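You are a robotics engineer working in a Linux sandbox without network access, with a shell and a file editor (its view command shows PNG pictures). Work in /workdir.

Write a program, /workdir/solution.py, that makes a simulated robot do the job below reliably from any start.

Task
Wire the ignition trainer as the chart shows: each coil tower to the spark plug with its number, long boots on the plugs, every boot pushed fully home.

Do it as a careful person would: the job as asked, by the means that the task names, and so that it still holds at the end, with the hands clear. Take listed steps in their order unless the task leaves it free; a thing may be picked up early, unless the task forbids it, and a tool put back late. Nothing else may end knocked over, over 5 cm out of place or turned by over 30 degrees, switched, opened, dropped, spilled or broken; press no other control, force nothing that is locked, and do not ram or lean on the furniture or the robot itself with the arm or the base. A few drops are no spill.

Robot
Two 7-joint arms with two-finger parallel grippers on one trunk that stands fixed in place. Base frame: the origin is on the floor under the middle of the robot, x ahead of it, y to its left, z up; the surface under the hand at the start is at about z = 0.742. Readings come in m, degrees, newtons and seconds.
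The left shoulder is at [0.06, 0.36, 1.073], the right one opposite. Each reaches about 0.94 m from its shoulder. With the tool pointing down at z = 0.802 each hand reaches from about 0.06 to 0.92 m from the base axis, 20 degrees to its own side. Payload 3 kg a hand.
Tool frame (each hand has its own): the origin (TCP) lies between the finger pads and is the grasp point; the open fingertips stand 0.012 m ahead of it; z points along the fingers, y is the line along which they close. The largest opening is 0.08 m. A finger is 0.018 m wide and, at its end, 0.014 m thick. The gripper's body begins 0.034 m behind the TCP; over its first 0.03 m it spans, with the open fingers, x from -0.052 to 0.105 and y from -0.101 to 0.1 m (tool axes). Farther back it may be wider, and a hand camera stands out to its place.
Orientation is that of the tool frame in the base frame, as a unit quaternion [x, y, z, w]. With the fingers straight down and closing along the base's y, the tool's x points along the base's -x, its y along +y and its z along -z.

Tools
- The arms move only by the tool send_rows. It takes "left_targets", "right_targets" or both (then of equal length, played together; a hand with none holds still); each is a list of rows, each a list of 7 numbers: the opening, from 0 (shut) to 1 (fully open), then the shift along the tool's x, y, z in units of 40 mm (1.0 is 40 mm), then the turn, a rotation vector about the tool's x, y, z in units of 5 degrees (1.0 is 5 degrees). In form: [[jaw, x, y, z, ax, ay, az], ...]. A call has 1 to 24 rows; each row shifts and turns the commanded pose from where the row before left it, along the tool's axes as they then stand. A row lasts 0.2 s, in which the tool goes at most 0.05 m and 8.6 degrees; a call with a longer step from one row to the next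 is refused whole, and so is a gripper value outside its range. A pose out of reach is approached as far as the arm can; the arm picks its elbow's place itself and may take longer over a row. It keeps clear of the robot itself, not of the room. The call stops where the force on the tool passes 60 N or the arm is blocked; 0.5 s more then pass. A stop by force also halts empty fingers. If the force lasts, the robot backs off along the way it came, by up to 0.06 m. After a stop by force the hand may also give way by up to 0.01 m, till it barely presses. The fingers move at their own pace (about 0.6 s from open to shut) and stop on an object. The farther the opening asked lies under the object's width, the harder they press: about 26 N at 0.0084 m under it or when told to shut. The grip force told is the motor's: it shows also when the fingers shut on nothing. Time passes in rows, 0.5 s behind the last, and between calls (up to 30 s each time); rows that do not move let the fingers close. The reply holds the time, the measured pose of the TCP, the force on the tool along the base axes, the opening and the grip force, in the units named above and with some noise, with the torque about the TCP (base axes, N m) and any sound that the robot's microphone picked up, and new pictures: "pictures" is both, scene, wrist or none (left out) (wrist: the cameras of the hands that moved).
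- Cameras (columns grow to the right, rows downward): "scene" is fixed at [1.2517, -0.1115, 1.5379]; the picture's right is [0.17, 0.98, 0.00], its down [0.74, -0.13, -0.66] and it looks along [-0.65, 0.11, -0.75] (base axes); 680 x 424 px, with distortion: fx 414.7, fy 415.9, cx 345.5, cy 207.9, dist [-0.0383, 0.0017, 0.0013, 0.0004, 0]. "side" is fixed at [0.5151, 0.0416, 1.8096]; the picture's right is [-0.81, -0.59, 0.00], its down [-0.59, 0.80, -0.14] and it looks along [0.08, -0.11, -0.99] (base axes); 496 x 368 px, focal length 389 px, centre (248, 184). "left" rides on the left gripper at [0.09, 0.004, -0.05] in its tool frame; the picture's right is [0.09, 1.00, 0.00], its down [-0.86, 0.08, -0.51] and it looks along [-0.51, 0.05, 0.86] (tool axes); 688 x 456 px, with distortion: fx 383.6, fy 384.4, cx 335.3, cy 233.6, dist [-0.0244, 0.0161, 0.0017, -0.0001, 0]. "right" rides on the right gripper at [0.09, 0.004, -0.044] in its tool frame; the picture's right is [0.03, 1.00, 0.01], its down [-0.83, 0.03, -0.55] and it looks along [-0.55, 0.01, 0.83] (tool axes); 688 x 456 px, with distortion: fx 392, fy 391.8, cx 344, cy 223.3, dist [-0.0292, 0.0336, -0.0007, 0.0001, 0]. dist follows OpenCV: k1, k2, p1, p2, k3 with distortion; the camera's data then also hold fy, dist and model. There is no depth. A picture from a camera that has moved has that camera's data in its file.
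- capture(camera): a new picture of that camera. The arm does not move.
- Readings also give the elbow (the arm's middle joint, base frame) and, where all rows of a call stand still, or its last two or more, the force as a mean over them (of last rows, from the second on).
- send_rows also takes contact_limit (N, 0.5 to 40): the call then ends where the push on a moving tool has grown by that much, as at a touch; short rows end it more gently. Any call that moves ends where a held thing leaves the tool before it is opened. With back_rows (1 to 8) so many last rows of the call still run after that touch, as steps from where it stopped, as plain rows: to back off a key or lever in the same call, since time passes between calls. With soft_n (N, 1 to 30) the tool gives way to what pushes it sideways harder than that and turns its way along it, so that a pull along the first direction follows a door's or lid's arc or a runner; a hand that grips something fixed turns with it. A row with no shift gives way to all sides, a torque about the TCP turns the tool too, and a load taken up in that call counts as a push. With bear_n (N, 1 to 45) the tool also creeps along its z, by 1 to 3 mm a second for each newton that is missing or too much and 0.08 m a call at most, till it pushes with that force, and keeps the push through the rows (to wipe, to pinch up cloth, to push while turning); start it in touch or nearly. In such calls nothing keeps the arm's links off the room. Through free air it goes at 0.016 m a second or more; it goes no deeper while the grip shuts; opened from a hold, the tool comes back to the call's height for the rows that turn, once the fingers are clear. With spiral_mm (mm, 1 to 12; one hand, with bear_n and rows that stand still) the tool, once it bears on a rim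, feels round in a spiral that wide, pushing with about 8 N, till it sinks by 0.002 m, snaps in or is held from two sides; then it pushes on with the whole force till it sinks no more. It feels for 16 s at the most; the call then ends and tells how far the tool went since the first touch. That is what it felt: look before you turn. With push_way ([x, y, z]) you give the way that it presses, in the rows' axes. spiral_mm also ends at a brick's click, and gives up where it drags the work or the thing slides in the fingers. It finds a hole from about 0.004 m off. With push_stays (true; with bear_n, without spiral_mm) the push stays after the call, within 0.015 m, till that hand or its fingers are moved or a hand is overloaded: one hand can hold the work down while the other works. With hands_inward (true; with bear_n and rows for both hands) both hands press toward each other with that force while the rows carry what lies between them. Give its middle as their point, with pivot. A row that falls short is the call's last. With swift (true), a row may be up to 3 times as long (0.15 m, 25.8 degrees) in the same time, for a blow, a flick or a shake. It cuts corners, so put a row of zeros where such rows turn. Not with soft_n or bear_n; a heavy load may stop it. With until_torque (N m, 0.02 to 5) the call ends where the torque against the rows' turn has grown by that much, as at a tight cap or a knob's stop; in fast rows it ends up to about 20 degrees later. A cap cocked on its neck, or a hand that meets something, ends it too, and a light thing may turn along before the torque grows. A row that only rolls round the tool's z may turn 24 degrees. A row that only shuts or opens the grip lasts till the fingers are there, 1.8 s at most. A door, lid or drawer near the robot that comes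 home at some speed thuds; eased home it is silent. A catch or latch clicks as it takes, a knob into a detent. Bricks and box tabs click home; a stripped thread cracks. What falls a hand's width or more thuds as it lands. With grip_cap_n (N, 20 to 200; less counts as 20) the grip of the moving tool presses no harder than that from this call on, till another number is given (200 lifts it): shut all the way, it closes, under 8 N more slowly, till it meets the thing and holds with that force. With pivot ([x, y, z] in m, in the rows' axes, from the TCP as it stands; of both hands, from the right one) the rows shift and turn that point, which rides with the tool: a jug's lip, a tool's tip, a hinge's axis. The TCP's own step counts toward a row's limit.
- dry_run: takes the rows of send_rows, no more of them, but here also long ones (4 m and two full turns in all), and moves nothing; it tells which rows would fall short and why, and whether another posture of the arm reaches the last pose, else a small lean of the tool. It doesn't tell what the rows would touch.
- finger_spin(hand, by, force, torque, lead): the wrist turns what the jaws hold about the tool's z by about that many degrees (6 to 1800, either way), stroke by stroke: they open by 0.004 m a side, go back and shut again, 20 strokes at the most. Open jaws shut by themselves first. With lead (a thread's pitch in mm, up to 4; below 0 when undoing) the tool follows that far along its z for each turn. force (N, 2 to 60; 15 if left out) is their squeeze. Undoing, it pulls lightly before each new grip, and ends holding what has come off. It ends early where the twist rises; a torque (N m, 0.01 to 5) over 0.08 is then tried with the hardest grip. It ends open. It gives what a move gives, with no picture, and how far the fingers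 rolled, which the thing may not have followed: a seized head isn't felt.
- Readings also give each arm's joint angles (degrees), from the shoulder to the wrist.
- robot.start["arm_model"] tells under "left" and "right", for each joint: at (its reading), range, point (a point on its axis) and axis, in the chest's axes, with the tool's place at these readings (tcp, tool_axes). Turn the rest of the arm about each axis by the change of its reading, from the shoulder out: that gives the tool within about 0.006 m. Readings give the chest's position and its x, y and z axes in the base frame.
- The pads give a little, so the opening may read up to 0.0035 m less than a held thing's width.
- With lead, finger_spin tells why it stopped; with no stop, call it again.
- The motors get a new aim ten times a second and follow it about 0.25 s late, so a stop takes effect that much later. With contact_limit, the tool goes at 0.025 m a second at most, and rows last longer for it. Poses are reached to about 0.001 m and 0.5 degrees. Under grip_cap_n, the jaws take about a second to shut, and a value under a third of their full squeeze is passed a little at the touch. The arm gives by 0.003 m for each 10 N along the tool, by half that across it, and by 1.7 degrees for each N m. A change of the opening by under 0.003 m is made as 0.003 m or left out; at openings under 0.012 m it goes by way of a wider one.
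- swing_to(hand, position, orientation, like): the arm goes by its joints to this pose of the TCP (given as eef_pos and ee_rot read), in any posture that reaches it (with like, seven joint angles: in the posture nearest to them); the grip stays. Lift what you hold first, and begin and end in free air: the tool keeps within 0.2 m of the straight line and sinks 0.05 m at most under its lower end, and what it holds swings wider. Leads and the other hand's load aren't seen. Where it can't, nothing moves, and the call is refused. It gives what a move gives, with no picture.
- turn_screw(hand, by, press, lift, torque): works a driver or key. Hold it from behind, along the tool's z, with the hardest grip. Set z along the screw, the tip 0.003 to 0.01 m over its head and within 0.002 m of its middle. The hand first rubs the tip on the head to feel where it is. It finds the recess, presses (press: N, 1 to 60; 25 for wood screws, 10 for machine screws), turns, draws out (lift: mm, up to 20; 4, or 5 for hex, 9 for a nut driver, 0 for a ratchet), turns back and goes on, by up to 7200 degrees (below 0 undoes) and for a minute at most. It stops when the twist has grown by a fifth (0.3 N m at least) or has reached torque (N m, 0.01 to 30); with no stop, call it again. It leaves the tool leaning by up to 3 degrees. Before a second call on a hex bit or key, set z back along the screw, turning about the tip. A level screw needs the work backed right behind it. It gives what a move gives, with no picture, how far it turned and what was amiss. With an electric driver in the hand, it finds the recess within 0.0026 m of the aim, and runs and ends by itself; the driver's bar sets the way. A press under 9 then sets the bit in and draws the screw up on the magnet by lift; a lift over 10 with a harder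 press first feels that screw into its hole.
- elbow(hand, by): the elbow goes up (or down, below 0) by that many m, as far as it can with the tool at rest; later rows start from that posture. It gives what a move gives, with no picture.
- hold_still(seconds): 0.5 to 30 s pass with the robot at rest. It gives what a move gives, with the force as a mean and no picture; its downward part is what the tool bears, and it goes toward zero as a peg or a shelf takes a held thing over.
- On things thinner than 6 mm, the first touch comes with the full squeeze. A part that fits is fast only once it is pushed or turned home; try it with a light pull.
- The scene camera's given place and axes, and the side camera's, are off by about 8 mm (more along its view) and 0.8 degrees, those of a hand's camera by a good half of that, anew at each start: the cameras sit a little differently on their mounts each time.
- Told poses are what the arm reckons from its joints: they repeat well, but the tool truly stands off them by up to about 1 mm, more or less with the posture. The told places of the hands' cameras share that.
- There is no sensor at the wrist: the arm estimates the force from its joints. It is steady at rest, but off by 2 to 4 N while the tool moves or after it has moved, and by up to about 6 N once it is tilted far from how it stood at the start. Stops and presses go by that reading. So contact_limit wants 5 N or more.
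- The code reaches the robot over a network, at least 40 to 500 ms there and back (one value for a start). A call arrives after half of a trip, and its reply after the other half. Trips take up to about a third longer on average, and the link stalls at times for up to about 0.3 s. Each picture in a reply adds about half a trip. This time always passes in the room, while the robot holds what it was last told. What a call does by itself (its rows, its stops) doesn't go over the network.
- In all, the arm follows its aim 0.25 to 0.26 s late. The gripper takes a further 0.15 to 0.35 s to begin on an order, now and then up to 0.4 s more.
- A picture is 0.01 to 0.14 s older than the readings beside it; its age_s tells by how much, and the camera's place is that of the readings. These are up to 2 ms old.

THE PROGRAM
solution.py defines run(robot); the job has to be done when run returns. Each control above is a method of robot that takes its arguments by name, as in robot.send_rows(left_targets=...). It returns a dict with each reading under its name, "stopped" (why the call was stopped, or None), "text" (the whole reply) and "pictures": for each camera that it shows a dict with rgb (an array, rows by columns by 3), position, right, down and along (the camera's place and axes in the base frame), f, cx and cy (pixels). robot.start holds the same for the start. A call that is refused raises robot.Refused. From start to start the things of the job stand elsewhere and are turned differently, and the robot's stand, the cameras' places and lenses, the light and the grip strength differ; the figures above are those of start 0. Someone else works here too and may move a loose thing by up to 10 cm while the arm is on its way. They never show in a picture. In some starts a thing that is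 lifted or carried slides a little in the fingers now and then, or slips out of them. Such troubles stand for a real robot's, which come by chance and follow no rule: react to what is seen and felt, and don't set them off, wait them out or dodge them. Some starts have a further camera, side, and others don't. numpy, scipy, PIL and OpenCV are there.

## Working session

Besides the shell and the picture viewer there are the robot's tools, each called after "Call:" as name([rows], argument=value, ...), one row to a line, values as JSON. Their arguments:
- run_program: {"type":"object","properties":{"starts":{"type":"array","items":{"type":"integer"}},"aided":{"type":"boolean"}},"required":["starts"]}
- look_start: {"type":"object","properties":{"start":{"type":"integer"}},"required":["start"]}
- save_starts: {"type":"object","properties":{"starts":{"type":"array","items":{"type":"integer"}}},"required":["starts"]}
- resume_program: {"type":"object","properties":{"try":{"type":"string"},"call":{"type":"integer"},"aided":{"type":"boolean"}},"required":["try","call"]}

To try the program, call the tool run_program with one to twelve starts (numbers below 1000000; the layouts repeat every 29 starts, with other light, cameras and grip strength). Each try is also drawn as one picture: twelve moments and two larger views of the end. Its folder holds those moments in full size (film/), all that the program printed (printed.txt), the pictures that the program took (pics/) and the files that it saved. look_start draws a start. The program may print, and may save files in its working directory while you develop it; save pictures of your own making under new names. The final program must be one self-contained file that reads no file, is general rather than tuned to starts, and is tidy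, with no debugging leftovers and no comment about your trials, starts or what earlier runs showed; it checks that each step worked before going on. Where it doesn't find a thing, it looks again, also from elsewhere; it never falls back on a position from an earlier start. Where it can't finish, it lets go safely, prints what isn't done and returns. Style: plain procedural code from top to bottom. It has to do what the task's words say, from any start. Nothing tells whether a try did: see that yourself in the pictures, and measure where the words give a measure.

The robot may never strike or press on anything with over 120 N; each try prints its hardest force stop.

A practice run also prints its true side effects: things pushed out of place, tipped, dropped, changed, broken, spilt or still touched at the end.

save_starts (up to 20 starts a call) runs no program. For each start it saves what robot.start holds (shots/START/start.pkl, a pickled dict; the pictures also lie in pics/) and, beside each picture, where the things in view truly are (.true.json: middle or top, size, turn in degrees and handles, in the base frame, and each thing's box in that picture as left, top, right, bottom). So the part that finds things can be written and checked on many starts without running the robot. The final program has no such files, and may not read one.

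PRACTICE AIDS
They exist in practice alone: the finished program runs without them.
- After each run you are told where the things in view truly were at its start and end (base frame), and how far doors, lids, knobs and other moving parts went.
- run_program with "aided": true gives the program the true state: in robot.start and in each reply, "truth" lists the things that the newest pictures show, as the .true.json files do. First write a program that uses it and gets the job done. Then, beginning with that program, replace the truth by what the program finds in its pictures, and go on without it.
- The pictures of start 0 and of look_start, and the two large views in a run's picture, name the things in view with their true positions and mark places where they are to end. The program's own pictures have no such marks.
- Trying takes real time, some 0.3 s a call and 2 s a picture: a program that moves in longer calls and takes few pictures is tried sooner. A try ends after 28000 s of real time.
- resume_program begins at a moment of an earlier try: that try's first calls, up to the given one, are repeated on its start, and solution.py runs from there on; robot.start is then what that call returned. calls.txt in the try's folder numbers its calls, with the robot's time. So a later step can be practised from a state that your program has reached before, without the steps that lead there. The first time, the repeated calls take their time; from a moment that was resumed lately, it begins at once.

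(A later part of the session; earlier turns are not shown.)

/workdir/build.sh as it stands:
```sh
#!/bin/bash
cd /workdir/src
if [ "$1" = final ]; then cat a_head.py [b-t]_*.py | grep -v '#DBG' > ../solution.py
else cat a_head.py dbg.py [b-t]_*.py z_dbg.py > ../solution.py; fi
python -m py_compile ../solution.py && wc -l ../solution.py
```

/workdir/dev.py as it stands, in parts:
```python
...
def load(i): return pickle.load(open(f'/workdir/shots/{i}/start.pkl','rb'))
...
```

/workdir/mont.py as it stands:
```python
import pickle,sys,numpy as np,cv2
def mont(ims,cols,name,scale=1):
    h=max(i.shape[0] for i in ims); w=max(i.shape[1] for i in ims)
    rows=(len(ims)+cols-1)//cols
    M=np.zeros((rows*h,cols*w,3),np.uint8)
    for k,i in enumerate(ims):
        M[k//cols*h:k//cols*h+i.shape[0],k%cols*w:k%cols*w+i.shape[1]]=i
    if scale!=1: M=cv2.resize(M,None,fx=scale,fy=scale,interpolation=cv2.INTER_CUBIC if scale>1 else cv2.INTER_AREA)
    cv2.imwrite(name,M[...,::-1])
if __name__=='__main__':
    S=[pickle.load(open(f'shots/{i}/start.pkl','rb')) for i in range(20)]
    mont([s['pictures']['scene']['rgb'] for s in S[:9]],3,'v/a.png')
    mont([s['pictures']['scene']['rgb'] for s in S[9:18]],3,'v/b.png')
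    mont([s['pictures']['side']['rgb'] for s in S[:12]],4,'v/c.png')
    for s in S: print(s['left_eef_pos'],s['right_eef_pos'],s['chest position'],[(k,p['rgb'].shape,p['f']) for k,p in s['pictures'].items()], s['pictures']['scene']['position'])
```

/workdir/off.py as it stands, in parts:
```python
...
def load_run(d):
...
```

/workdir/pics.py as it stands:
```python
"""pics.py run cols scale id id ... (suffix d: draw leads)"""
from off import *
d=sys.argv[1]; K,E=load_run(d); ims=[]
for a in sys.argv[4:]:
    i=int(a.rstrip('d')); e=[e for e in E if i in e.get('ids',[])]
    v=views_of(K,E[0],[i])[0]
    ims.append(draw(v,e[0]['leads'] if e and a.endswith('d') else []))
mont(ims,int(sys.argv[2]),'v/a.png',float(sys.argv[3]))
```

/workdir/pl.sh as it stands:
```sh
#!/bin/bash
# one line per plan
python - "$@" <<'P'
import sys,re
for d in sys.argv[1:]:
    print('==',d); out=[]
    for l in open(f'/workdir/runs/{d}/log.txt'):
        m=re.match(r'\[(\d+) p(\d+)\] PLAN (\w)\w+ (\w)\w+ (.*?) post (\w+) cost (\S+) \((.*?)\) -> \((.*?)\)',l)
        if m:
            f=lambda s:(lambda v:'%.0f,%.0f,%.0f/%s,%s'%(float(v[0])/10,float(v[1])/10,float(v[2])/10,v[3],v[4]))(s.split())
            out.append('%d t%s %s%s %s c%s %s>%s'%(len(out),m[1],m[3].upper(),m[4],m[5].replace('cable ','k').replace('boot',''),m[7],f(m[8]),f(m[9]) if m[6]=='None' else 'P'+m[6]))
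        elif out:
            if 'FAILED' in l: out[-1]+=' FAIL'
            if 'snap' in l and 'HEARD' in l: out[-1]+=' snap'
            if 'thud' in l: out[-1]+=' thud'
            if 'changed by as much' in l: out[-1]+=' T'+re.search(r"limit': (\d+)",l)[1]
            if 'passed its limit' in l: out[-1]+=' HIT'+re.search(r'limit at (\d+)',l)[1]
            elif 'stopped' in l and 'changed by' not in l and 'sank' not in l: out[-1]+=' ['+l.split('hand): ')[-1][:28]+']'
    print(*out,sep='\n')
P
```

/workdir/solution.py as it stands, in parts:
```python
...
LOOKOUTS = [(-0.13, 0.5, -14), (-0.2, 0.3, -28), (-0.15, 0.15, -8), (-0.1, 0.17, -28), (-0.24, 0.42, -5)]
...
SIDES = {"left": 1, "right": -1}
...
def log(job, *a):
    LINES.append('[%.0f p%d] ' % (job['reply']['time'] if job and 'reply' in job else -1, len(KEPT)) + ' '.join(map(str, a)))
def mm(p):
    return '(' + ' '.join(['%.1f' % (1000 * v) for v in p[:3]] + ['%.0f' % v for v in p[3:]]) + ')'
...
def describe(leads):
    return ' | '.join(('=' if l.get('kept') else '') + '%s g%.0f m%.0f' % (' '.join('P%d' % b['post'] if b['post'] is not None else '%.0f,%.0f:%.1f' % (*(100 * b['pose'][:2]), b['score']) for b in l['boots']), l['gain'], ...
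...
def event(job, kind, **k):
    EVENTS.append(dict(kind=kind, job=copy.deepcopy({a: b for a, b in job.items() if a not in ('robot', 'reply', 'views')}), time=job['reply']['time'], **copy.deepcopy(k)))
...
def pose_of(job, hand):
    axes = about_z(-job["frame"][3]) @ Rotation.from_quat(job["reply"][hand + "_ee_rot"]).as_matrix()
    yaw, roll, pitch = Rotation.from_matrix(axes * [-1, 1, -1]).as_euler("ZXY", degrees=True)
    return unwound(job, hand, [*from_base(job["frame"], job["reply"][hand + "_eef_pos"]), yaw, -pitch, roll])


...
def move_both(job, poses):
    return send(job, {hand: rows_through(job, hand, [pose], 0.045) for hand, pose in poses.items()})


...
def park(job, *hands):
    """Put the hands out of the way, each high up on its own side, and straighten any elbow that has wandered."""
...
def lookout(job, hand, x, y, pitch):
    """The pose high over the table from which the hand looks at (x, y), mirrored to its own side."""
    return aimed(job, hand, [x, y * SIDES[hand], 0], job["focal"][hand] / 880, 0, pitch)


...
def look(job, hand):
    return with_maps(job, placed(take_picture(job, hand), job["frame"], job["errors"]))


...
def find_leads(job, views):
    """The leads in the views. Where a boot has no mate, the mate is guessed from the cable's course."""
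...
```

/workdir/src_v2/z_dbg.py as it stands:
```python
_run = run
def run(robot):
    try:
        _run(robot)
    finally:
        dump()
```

View /workdir/v/b.png

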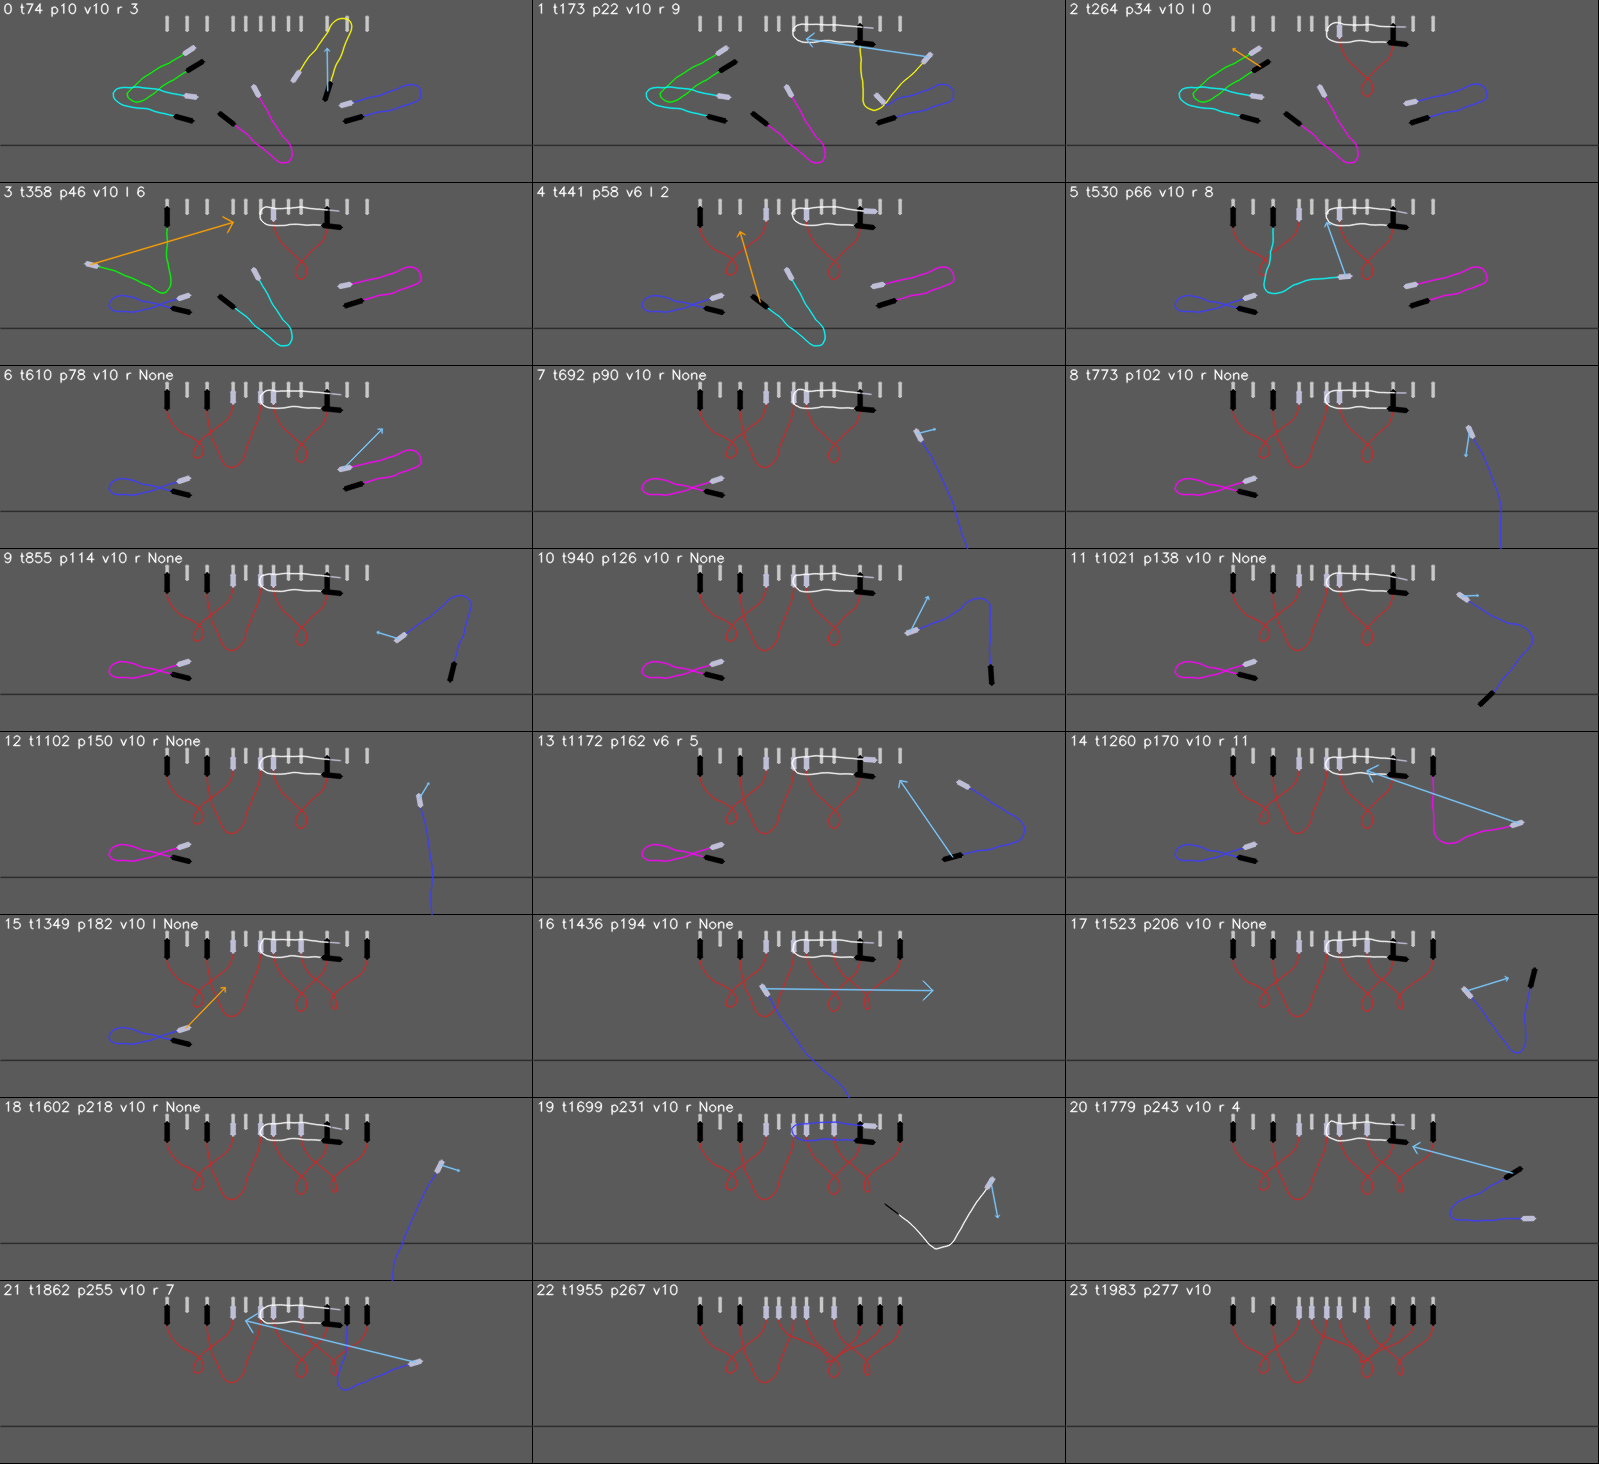

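View /workdir/v/a.png

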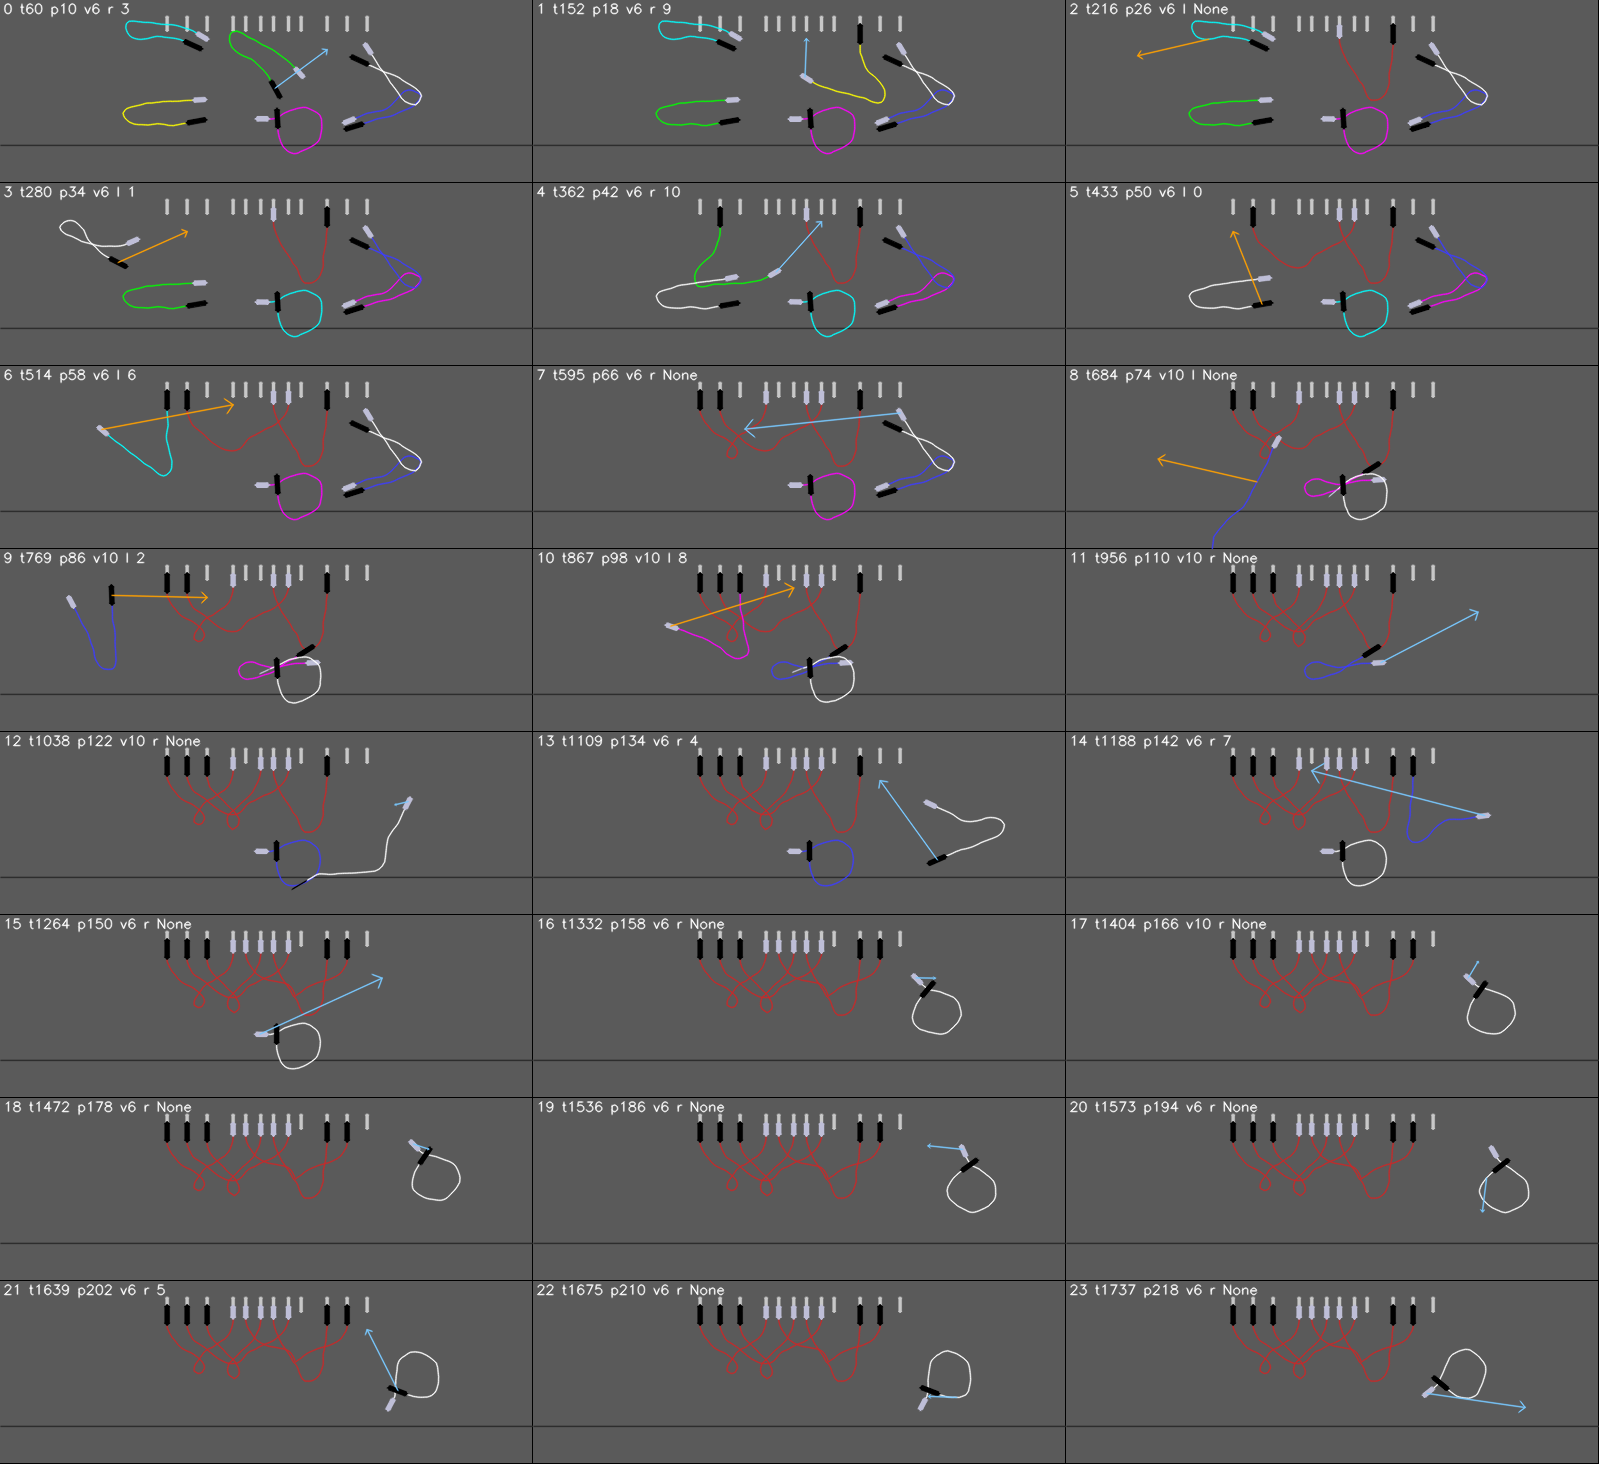

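```bash
cd /workdir && python pics.py 019_start2 3 0.72 15 17 91d 93d 197d 221d; cp v/a.png v/b.png; python - <<'EOF'
from off import *
K,E=load_run('019_start8')
ids=[i for i,k in enumerate(K) if i>150 and k['gap']<.04 and k['reply'][k['hand']+'_eef_pos'][2]<.87]
print(ids)
mont([K[i]['rgb'] for i in ids[:1]+ids[2:3]+ids[4:8]],3,'v/a.png',.72)
EOF
ls runs/019_start8/film
```

```text
[156, 164, 176, 184, 192, 200, 208, 216, 224]
00_0s.png
01_42s.png
02_126s.png
03_190s.png
04_280s.png
05_399s.png
06_630s.png
07_882s.png
08_1109s.png
09_1303s.png
10_1612s.png
11_1804s.png
```

View /workdir/v/b.png

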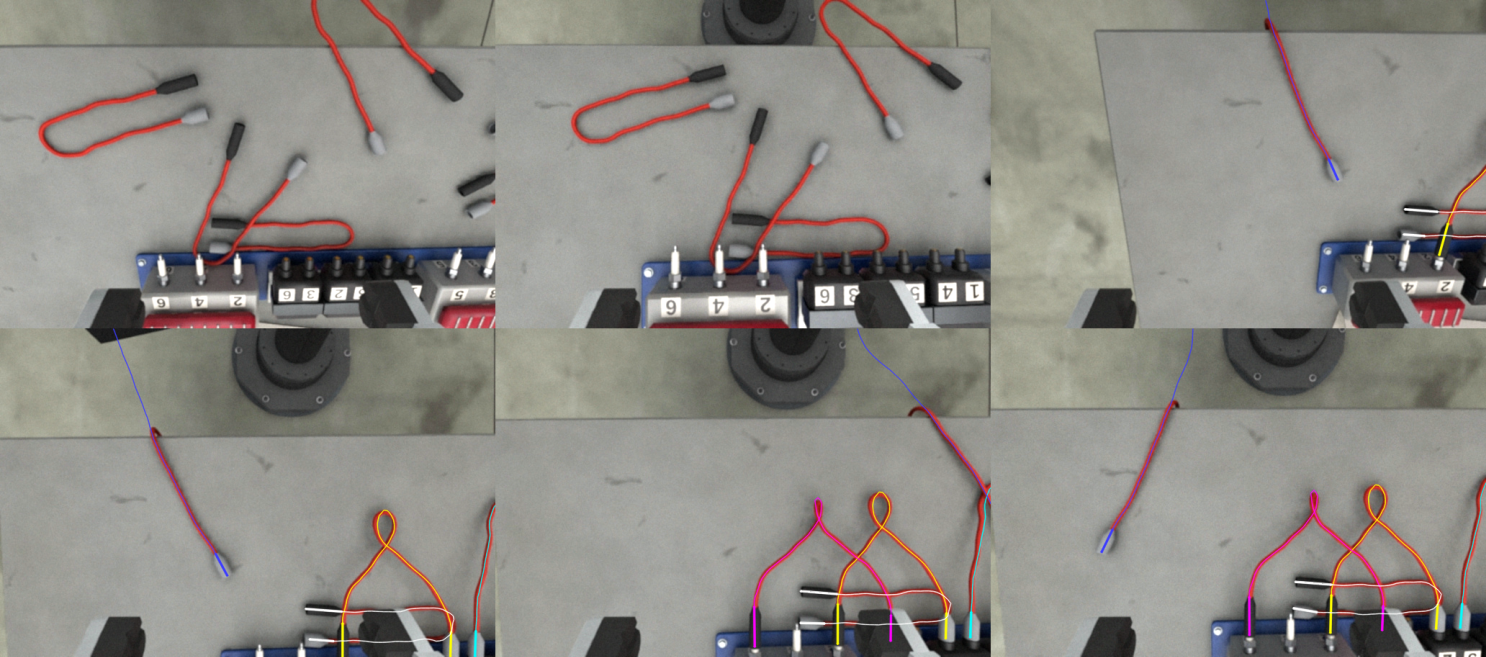

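View /workdir/v/a.png

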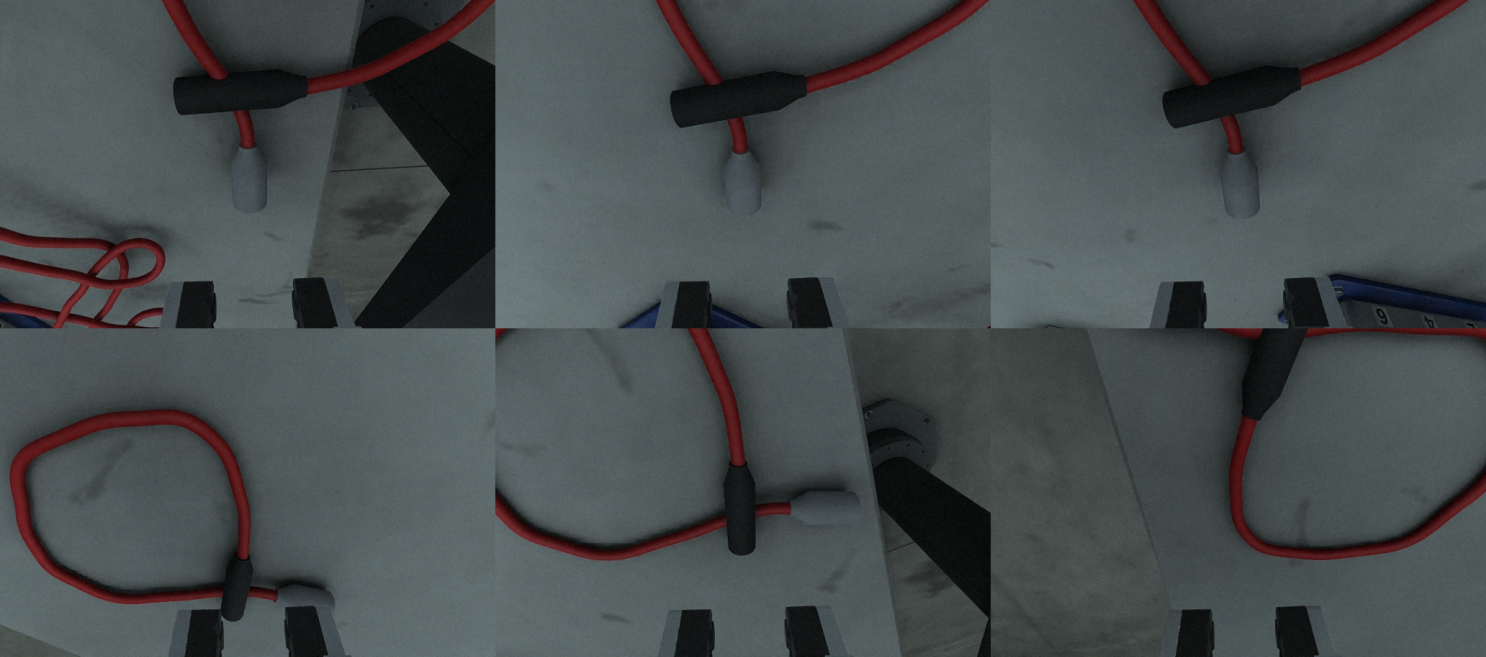

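```bash
cd /workdir && ./pl.sh 019_start19 019_start1 019_start6 019_start17 019_start4 | grep -v 'snap$'; python story.py 019_start19 6 24; cp v/a.png v/b.png; ls shots shots/3 shots/3/pics
```

```text
== 019_start19
0 t79 Rl  c-6.6 -13,-18,1/82,1>-26,-46,1/500,1
3 t315 Rs  c-4.2 -11,-21,2/158,-12>-10,-4,1/310,-12 T15 FAIL
4 t397 Rs k327 c2.4 -8,-25,4/94,0>-15,-5,6/187,0 FAIL
5 t442 Rs k355 c-0.2 -8,-21,4/334,0>-17,4,6/490,0 FAIL
6 t498 Ll k213 c2.6 1,39,1/-53,0>2,59,6/275,0 T8 FAIL
7 t538 Ll k170 c3.3 -3,37,1/85,-15>-1,60,6/401,-15
12 t1002 Rs k412 c1.4 -13,-19,3/343,0>-13,-1,6/490,0 T15 FAIL
13 t1058 Ls  c2.7 -18,-11,2/149,1>-10,35,1/310,1 T15 FAIL
14 t1132 Ls  c0.4 -15,-11,2/301,1>-15,40,1/410,1 T15 T10 FAIL
15 t1196 Ls  c5.3 -16,-11,2/302,1>-15,40,1/410,1 T12
20 t1607 Rs k398 c51.4 -4,11,4/2,0>-14,-48,6/332,0 FAIL
== 019_start1
2 t281 Rl k128 c-3.6 -0,-41,1/89,0>-6,-41,6/635,0
3 t359 Ll k85 c6.7 -14,-3,1/-53,0>-26,1,6/279,0
8 t881 Rl k28 c8.5 -8,-50,1/60,0>-19,11,6/340,0
11 t1181 Ls  c9.2 -25,20,2/259,-1>-24,59,2/90,-1
14 t1451 Rl k85 c13.9 -25,-30,2/60,-30>-19,-44,6/637,-30
== 019_start6
3 t355 Ls k398 c-20.6 -14,41,3/75,0>-11,7,6/-75,0 FAIL
4 t402 Ls  c-19.2 -13,47,2/88,-7>P8 snap [the held thing left the tool]
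5 t535 Ll k28 c0.6 -10,32,2/-52,0>-16,49,6/82,0
8 t802 Ls  c-1.3 -24,49,1/-0,0>-27,59,1/90,0
11 t1051 Rs  c6.8 -18,-16,2/104,3>-24,-59,1/630,3
12 t1130 Rl  c-2.1 -4,-46,1/333,0>P3 [the held thing left the tool] FAIL
15 t1344 Rl k85 c8.3 -29,1,1/69,0>-11,-44,6/659,0
== 019_start17
0 t77 Ll k114 c-5.0 -10,17,1/-46,15>-6,55,6/246,15
1 t145 Rl k28 c1.0 -17,-21,1/85,0>-12,-49,6/380,0
4 t390 Ll k199 c-1.3 2,37,5/-10,15>-19,35,6/204,15
9 t802 Ls  c5.4 1,42,1/321,4>-28,13,1/530,4
11 t957 Rs k398 c-22.1 -8,-34,4/131,0>-10,-34,6/105,0
12 t1010 Rs k398 c-19.6 -8,-34,4/-44,0>-13,-37,6/-85,0
== 019_start4
0 t77 Ls  c-6.0 -12,-2,2/249,4>-3,61,1/370,4
5 t474 Ll k170 c2.4 -3,38,2/74,-30>-6,7,6/361,-30
7 t630 Ls k227 c-17.8 -24,18,1/252,0>-17,27,6/179,0
13 t1114 Rl k114 c7.8 -21,-42,1/-76,0>-27,-53,6/256,0
shots:
0
1
10
11
12
13
14
15
16
17
18
19
2
3
4
5
6
7
8
9

shots/3:
pics
start.pkl

shots/3/pics:
000_left.json
000_left.png
000_left.true.json
000_right.json
000_right.png
000_right.true.json
000_scene.json
000_scene.png
000_scene.true.json
000_side.json
000_side.png
000_side.true.json
```

View /workdir/v/b.png

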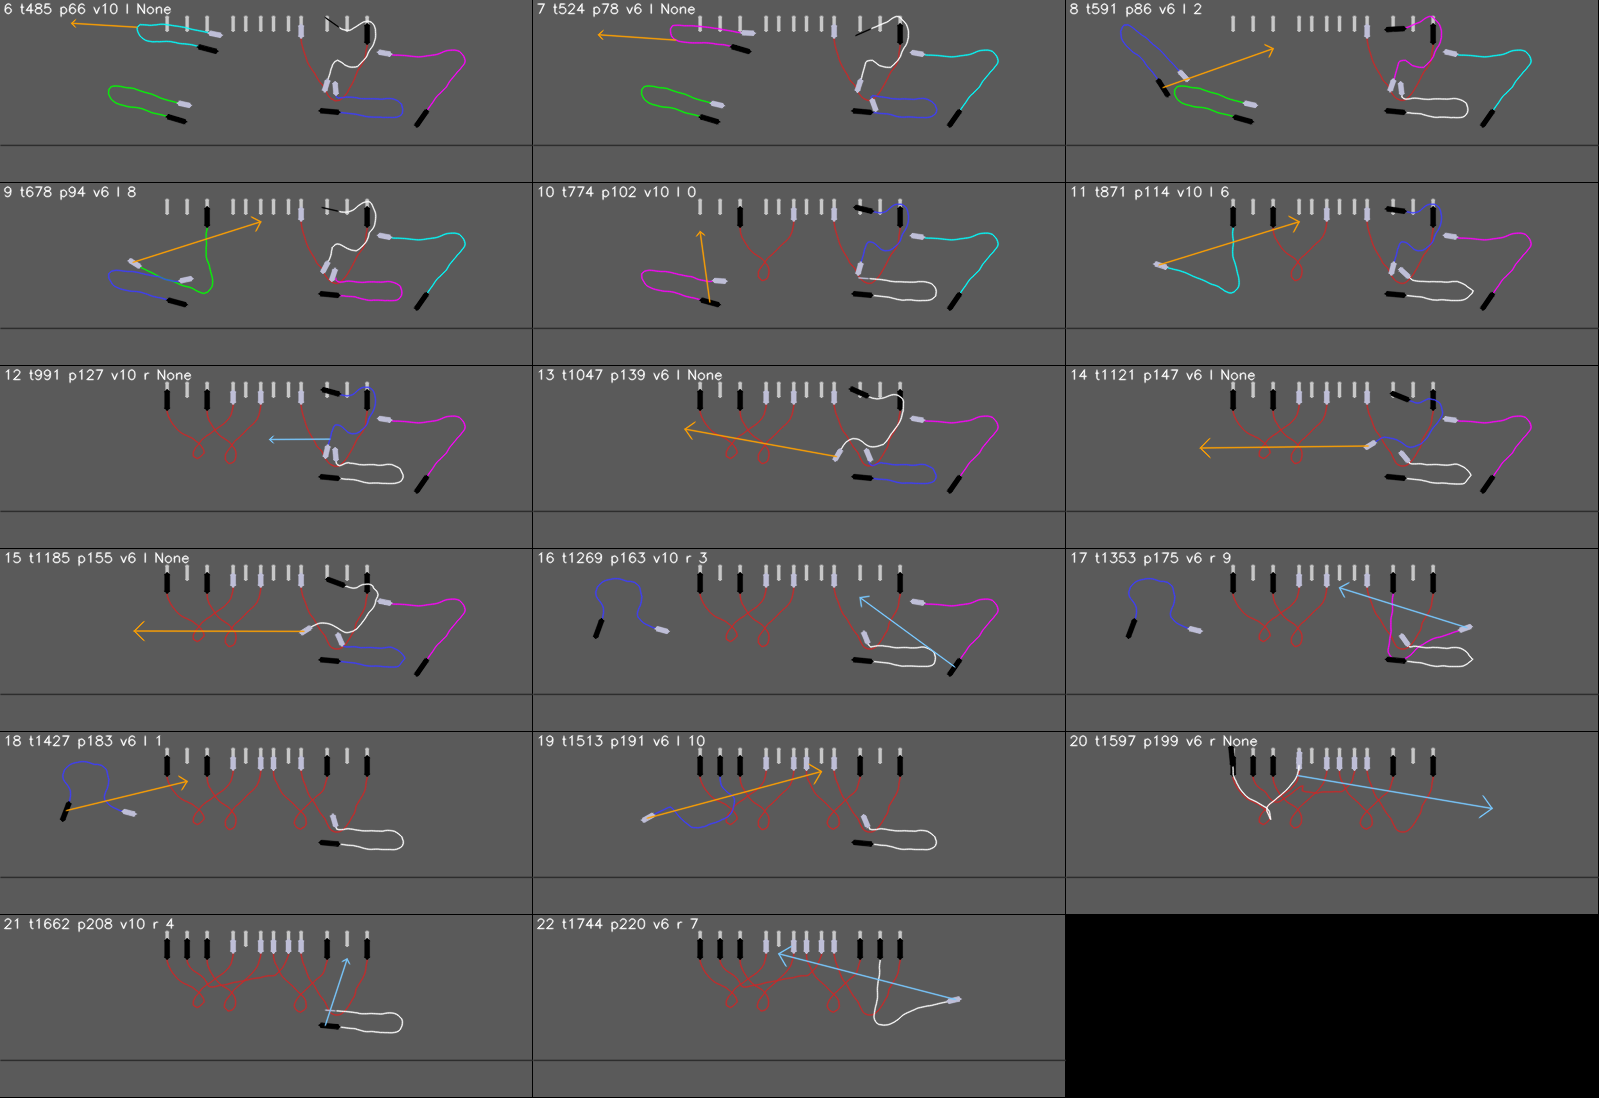

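Call:
save_starts(starts=[29,30,31,32,33,34,35,36,37,38,39,40,41,42,43,44,45,46,47,48])

```text
shots/29: start.pkl, pics/000_scene.true.json, pics/000_right.true.json, pics/000_left.true.json, pics/000_side.true.json
shots/30: start.pkl, pics/000_scene.true.json, pics/000_right.true.json, pics/000_left.true.json, pics/000_side.true.json
shots/31: start.pkl, pics/000_scene.true.json, pics/000_right.true.json, pics/000_left.true.json, pics/000_side.true.json
shots/32: start.pkl, pics/000_scene.true.json, pics/000_right.true.json, pics/000_left.true.json, pics/000_side.true.json
shots/33: start.pkl, pics/000_scene.true.json, pics/000_right.true.json, pics/000_left.true.json, pics/000_side.true.json
shots/34: start.pkl, pics/000_scene.true.json, pics/000_right.true.json, pics/000_left.true.json, pics/000_side.true.json
shots/35: start.pkl, pics/000_scene.true.json, pics/000_right.true.json, pics/000_left.true.json, pics/000_side.true.json
shots/36: start.pkl, pics/000_scene.true.json, pics/000_right.true.json, pics/000_left.true.json, pics/000_side.true.json
shots/37: start.pkl, pics/000_scene.true.json, pics/000_right.true.json, pics/000_left.true.json, pics/000_side.true.json
shots/38: start.pkl, pics/000_scene.true.json, pics/000_right.true.json, pics/000_left.true.json, pics/000_side.true.json
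shots/39: start.pkl, pics/000_scene.true.json, pics/000_right.true.json, pics/000_left.true.json, pics/000_side.true.json
shots/40: start.pkl, pics/000_scene.true.json, pics/000_right.true.json, pics/000_left.true.json, pics/000_side.true.json
shots/41: start.pkl, pics/000_scene.true.json, pics/000_right.true.json, pics/000_left.true.json, pics/000_side.true.json
shots/42: start.pkl, pics/000_scene.true.json, pics/000_right.true.json, pics/000_left.true.json, pics/000_side.true.json
shots/43: start.pkl, pics/000_scene.true.json, pics/000_right.true.json, pics/000_left.true.json, pics/000_side.true.json
shots/44: start.pkl, pics/000_scene.true.json, pics/000_right.true.json, pics/000_left.true.json, pics/000_side.true.json
shots/45: start.pkl, pics/000_scene.true.json, pics/000_right.true.json, pics/000_left.true.json, pics/000_side.true.json
shots/46: start.pkl, pics/000_scene.true.json, pics/000_right.true.json, pics/000_left.true.json, pics/000_side.true.json
shots/47: start.pkl, pics/000_scene.true.json, pics/000_right.true.json, pics/000_left.true.json, pics/000_side.true.json
shots/48: start.pkl, pics/000_scene.true.json, pics/000_right.true.json, pics/000_left.true.json, pics/000_side.true.json
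```

```bash
cd /workdir && cat > sh.py <<'EOF'
import sys,json,cv2,numpy as np
from mont import mont
ims=[]
for s in sys.argv[1:]:
    im=cv2.imread(f'shots/{s}/pics/000_scene.png')[...,::-1]; T=json.load(open(f'shots/{s}/pics/000_scene.true.json'))
    T=T if isinstance(T,list) else T.get('things',T)
    B=np.array([t['box'] for t in T if 'lead' in t['name'] or 'boot' in t['name']])
    cx=int((B[:,0].min()+B[:,2].max())/2); cy=int((B[:,1].min()+B[:,3].max())/2)
    x0=max(cx-195,0); y0=max(cy-70,0); c=im[y0:y0+150,x0:x0+390].astype(float)
    c=np.clip(c*140/np.median(c),0,255).astype(np.uint8).copy(); cv2.putText(c,s,(3,14),0,.5,(255,255,0),1); ims.append(c)
mont(ims,4,'v/a.png')
EOF
python sh.py 29 30 31 32 33 34 35 36 37 38 39 40 41 42 43 44 45 46 47 48 8 2 0 19
```

```text
Traceback (most recent call last):
  File "/workdir/sh.py", line 7, in <module>
    B=np.array([t['box'] for t in T if 'lead' in t['name'] or 'boot' in t['name']])
                ~^^^^^^^
KeyError: 'box'
```

View /workdir/v/a.png

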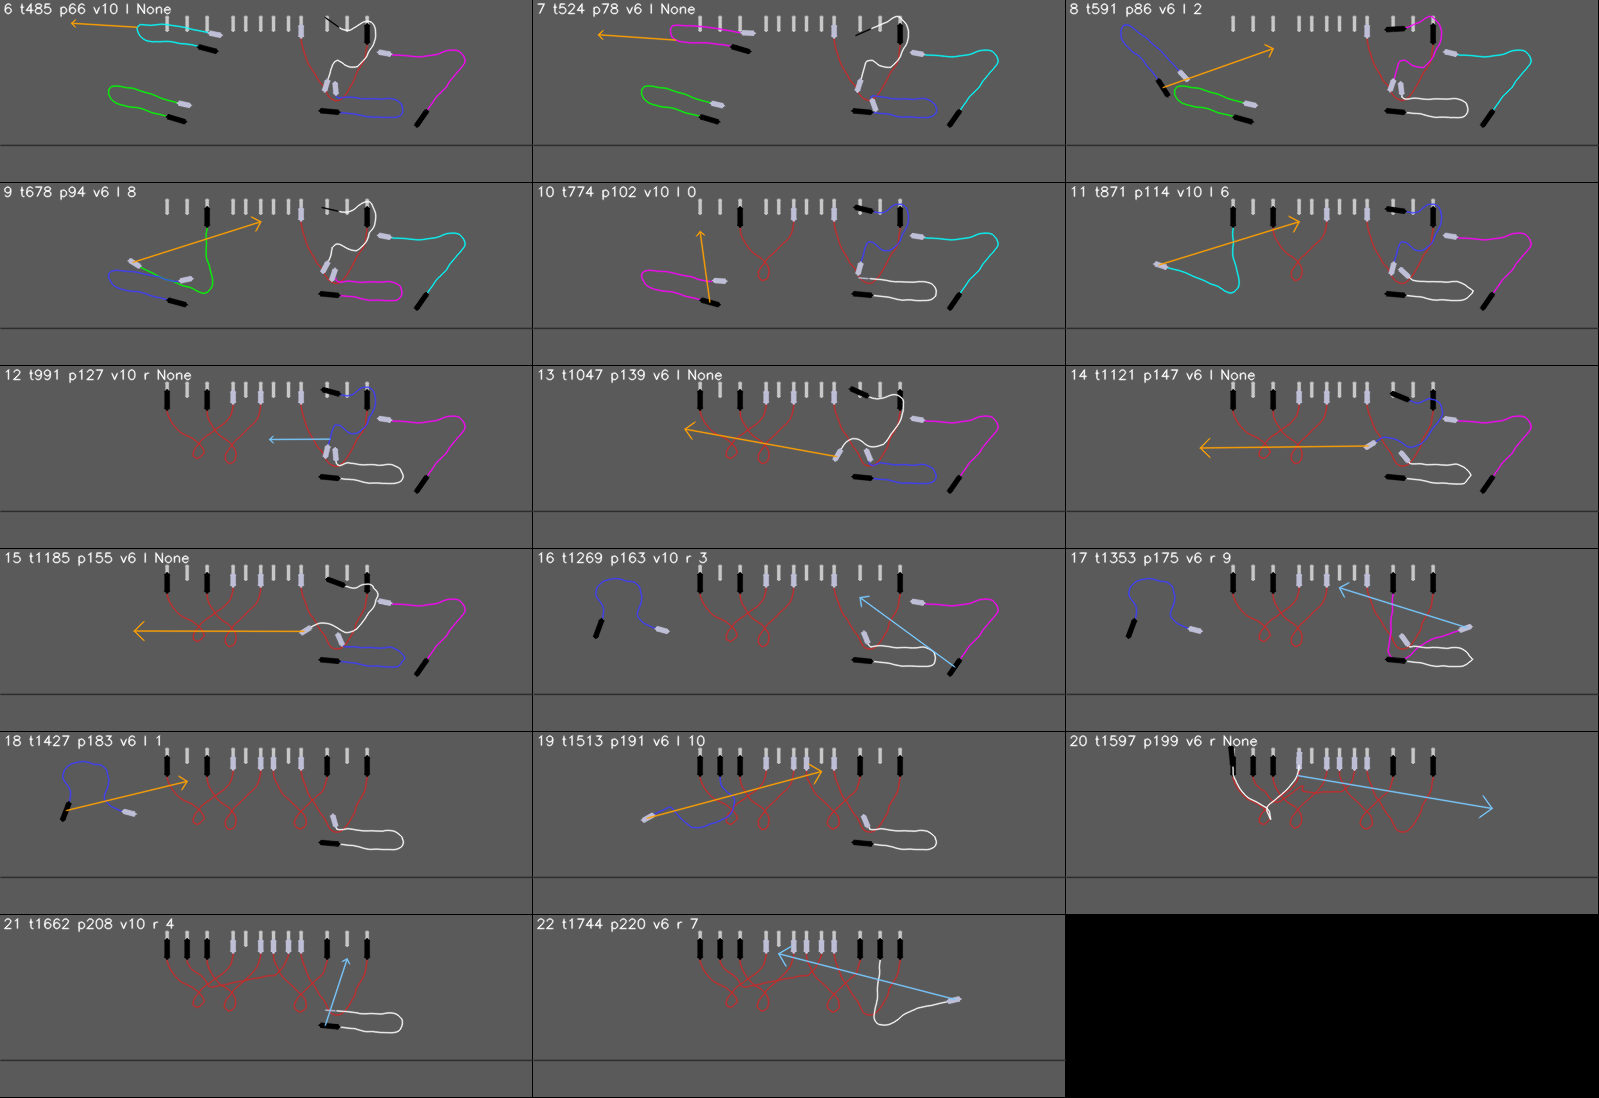

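```bash
cd /workdir && sed -i "s/t\['box'\]/next(v for k,v in t.items() if 'box' in k)/" sh.py && python sh.py 29 30 31 32 33 34 35 36 37 38 39 40 41 42 43 44 45 46 47 48 8 2 0 19 && echo ok || head -c 600 shots/29/pics/000_scene.true.json
```

```text
{"time_s": 0.0, "things": [{"name": "ignition lead", "centre": [0.623, 0.306, 0.747], "corners": [[0.646, 0.394, 0.746], [0.559, 0.232, 0.751], [0.593, 0.193, 0.752], [0.675, 0.383, 0.746]], "top_z": 0.752, "box": [278, 160, 302, 196]}, {"name": "long boot", "centre": [0.547, 0.208, 0.751], "size": [0.017, 0.017, 0.058], "yaw": -159.0, "tilt": 90, "foot_top_z": [0.742, 0.759], "box": [278, 194, 284, 211]}, {"name": "short boot", "centre": [0.585, 0.178, 0.752], "size": [0.019, 0.019, 0.038], "yaw": 123.0, "tilt": 90, "foot_top_z": [0.742, 0.761], "box": [295, 196, 303, 210]}, {"name": "ignitioTraceback (most recent call last):
  File "/workdir/sh.py", line 7, in <module>
    B=np.array([next(v for k,v in t.items() if 'box' in k) for t in T if 'lead' in t['name'] or 'boot' in t['name']])
                ~~~~^^^^^^^^^^^^^^^^^^^^^^^^^^^^^^^^^^^^^^
StopIteration
```

```bash
cd /workdir && sed -i "s/next(v for k,v in t.items() if 'box' in k) for t in T if 'lead' in t\['name'\] or 'boot' in t\['name'\]/t['box'] for t in T if 'box' in t/" sh.py && python sh.py 29 30 31 32 33 34 35 36 37 38 39 40 41 42 43 44 45 46 47 48 && python - <<'EOF'
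import json,numpy as np
for s in range(20):
    a,b=[np.array([t['centre'] for t in json.load(open(f'/workdir/shots/{k}/pics/000_scene.true.json'))['things'] if 'boot' in t['name']]) for k in (s,s+29)]
    print(s,len(a),len(b),np.linalg.norm(a[:,None]-b,axis=2).min(1).max().round(3),end=' | ')
EOF
```

```text
0 10 10 0.004 | 1 10 10 0.007 | 2 10 10 0.004 | 3 10 10 0.003 | 4 10 10 0.005 | 5 10 10 0.002 | 6 10 10 0.003 | 7 10 10 0.0 | 8 10 10 0.009 | 9 10 10 0.011 | 10 10 10 0.012 | 11 10 10 0.004 | 12 10 10 0.025 | 13 10 10 0.016 | 14 10 10 0.016 | 15 10 10 0.0 | 16 10 10 0.008 | 17 10 10 0.001 | 18 10 10 0.001 | 19 10 10 0.003 | 
```

View /workdir/v/a.png

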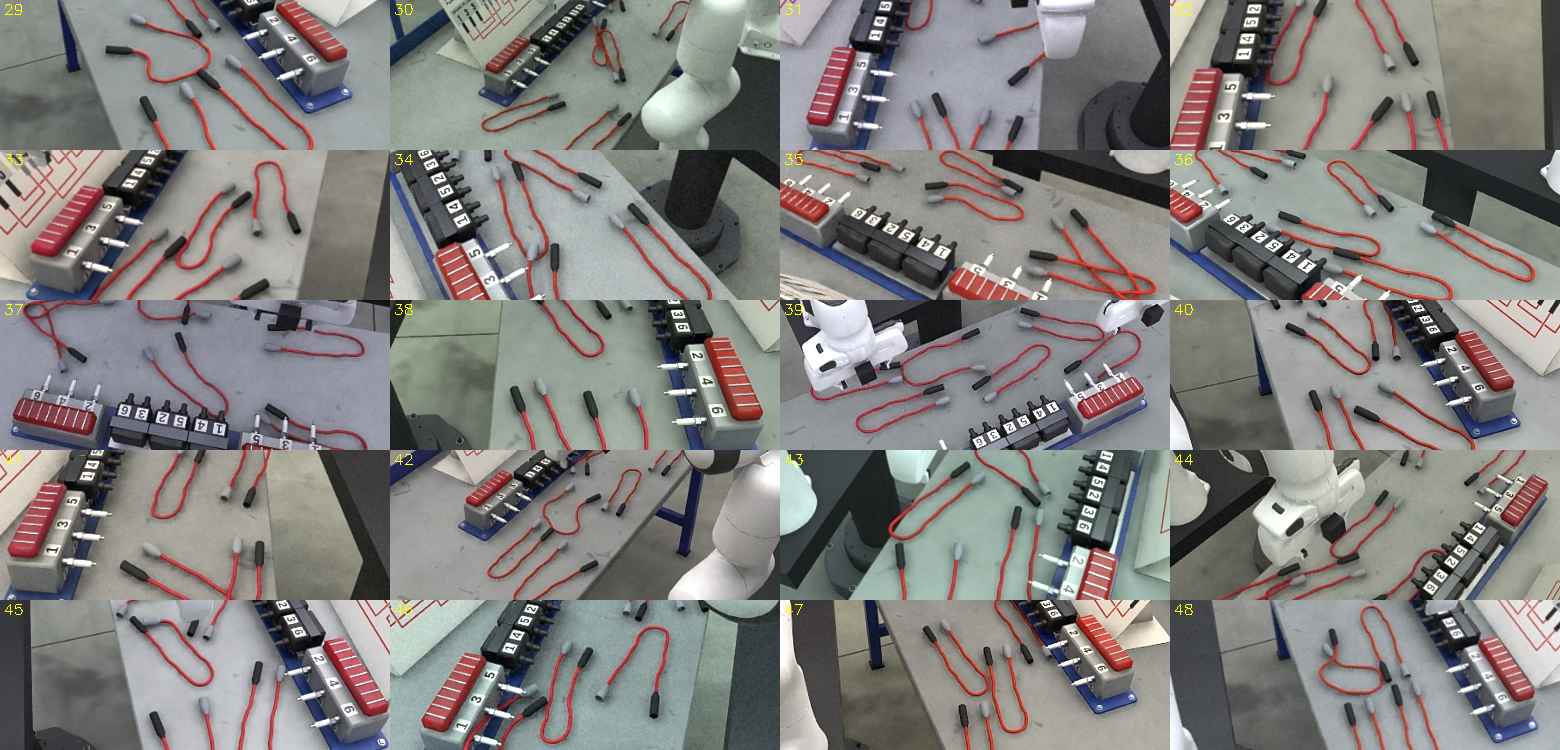

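```bash
cd /workdir && ./build.sh && cat >> solution.py <<'EOF'

MOST_STEPS=1
def take_step(job):
    job["jaw"] = {hand: 1.0 for hand in SIDES}
    job["views"] = []
    park(job, *SIDES)
    for place in LOOKOUTS+[(-0.1,0.36,8),(-0.06,0.15,12)]:
        ok=move_both(job, {hand: lookout(job, hand, *place) for hand in SIDES})
        log(job,place,ok,[mm(pose_of(job,h)-lookout(job,h,*place)) for h in SIDES])
        job["views"] += [look(job, hand) for hand in SIDES]
    leads = find_leads(job, job["views"][:6]); log(job, 'survey', describe(leads))
    event(job, 'survey', ids=[v['id'] for v in job["views"]], leads=leads)
EOF
```

```text
1281 ../solution.py
```

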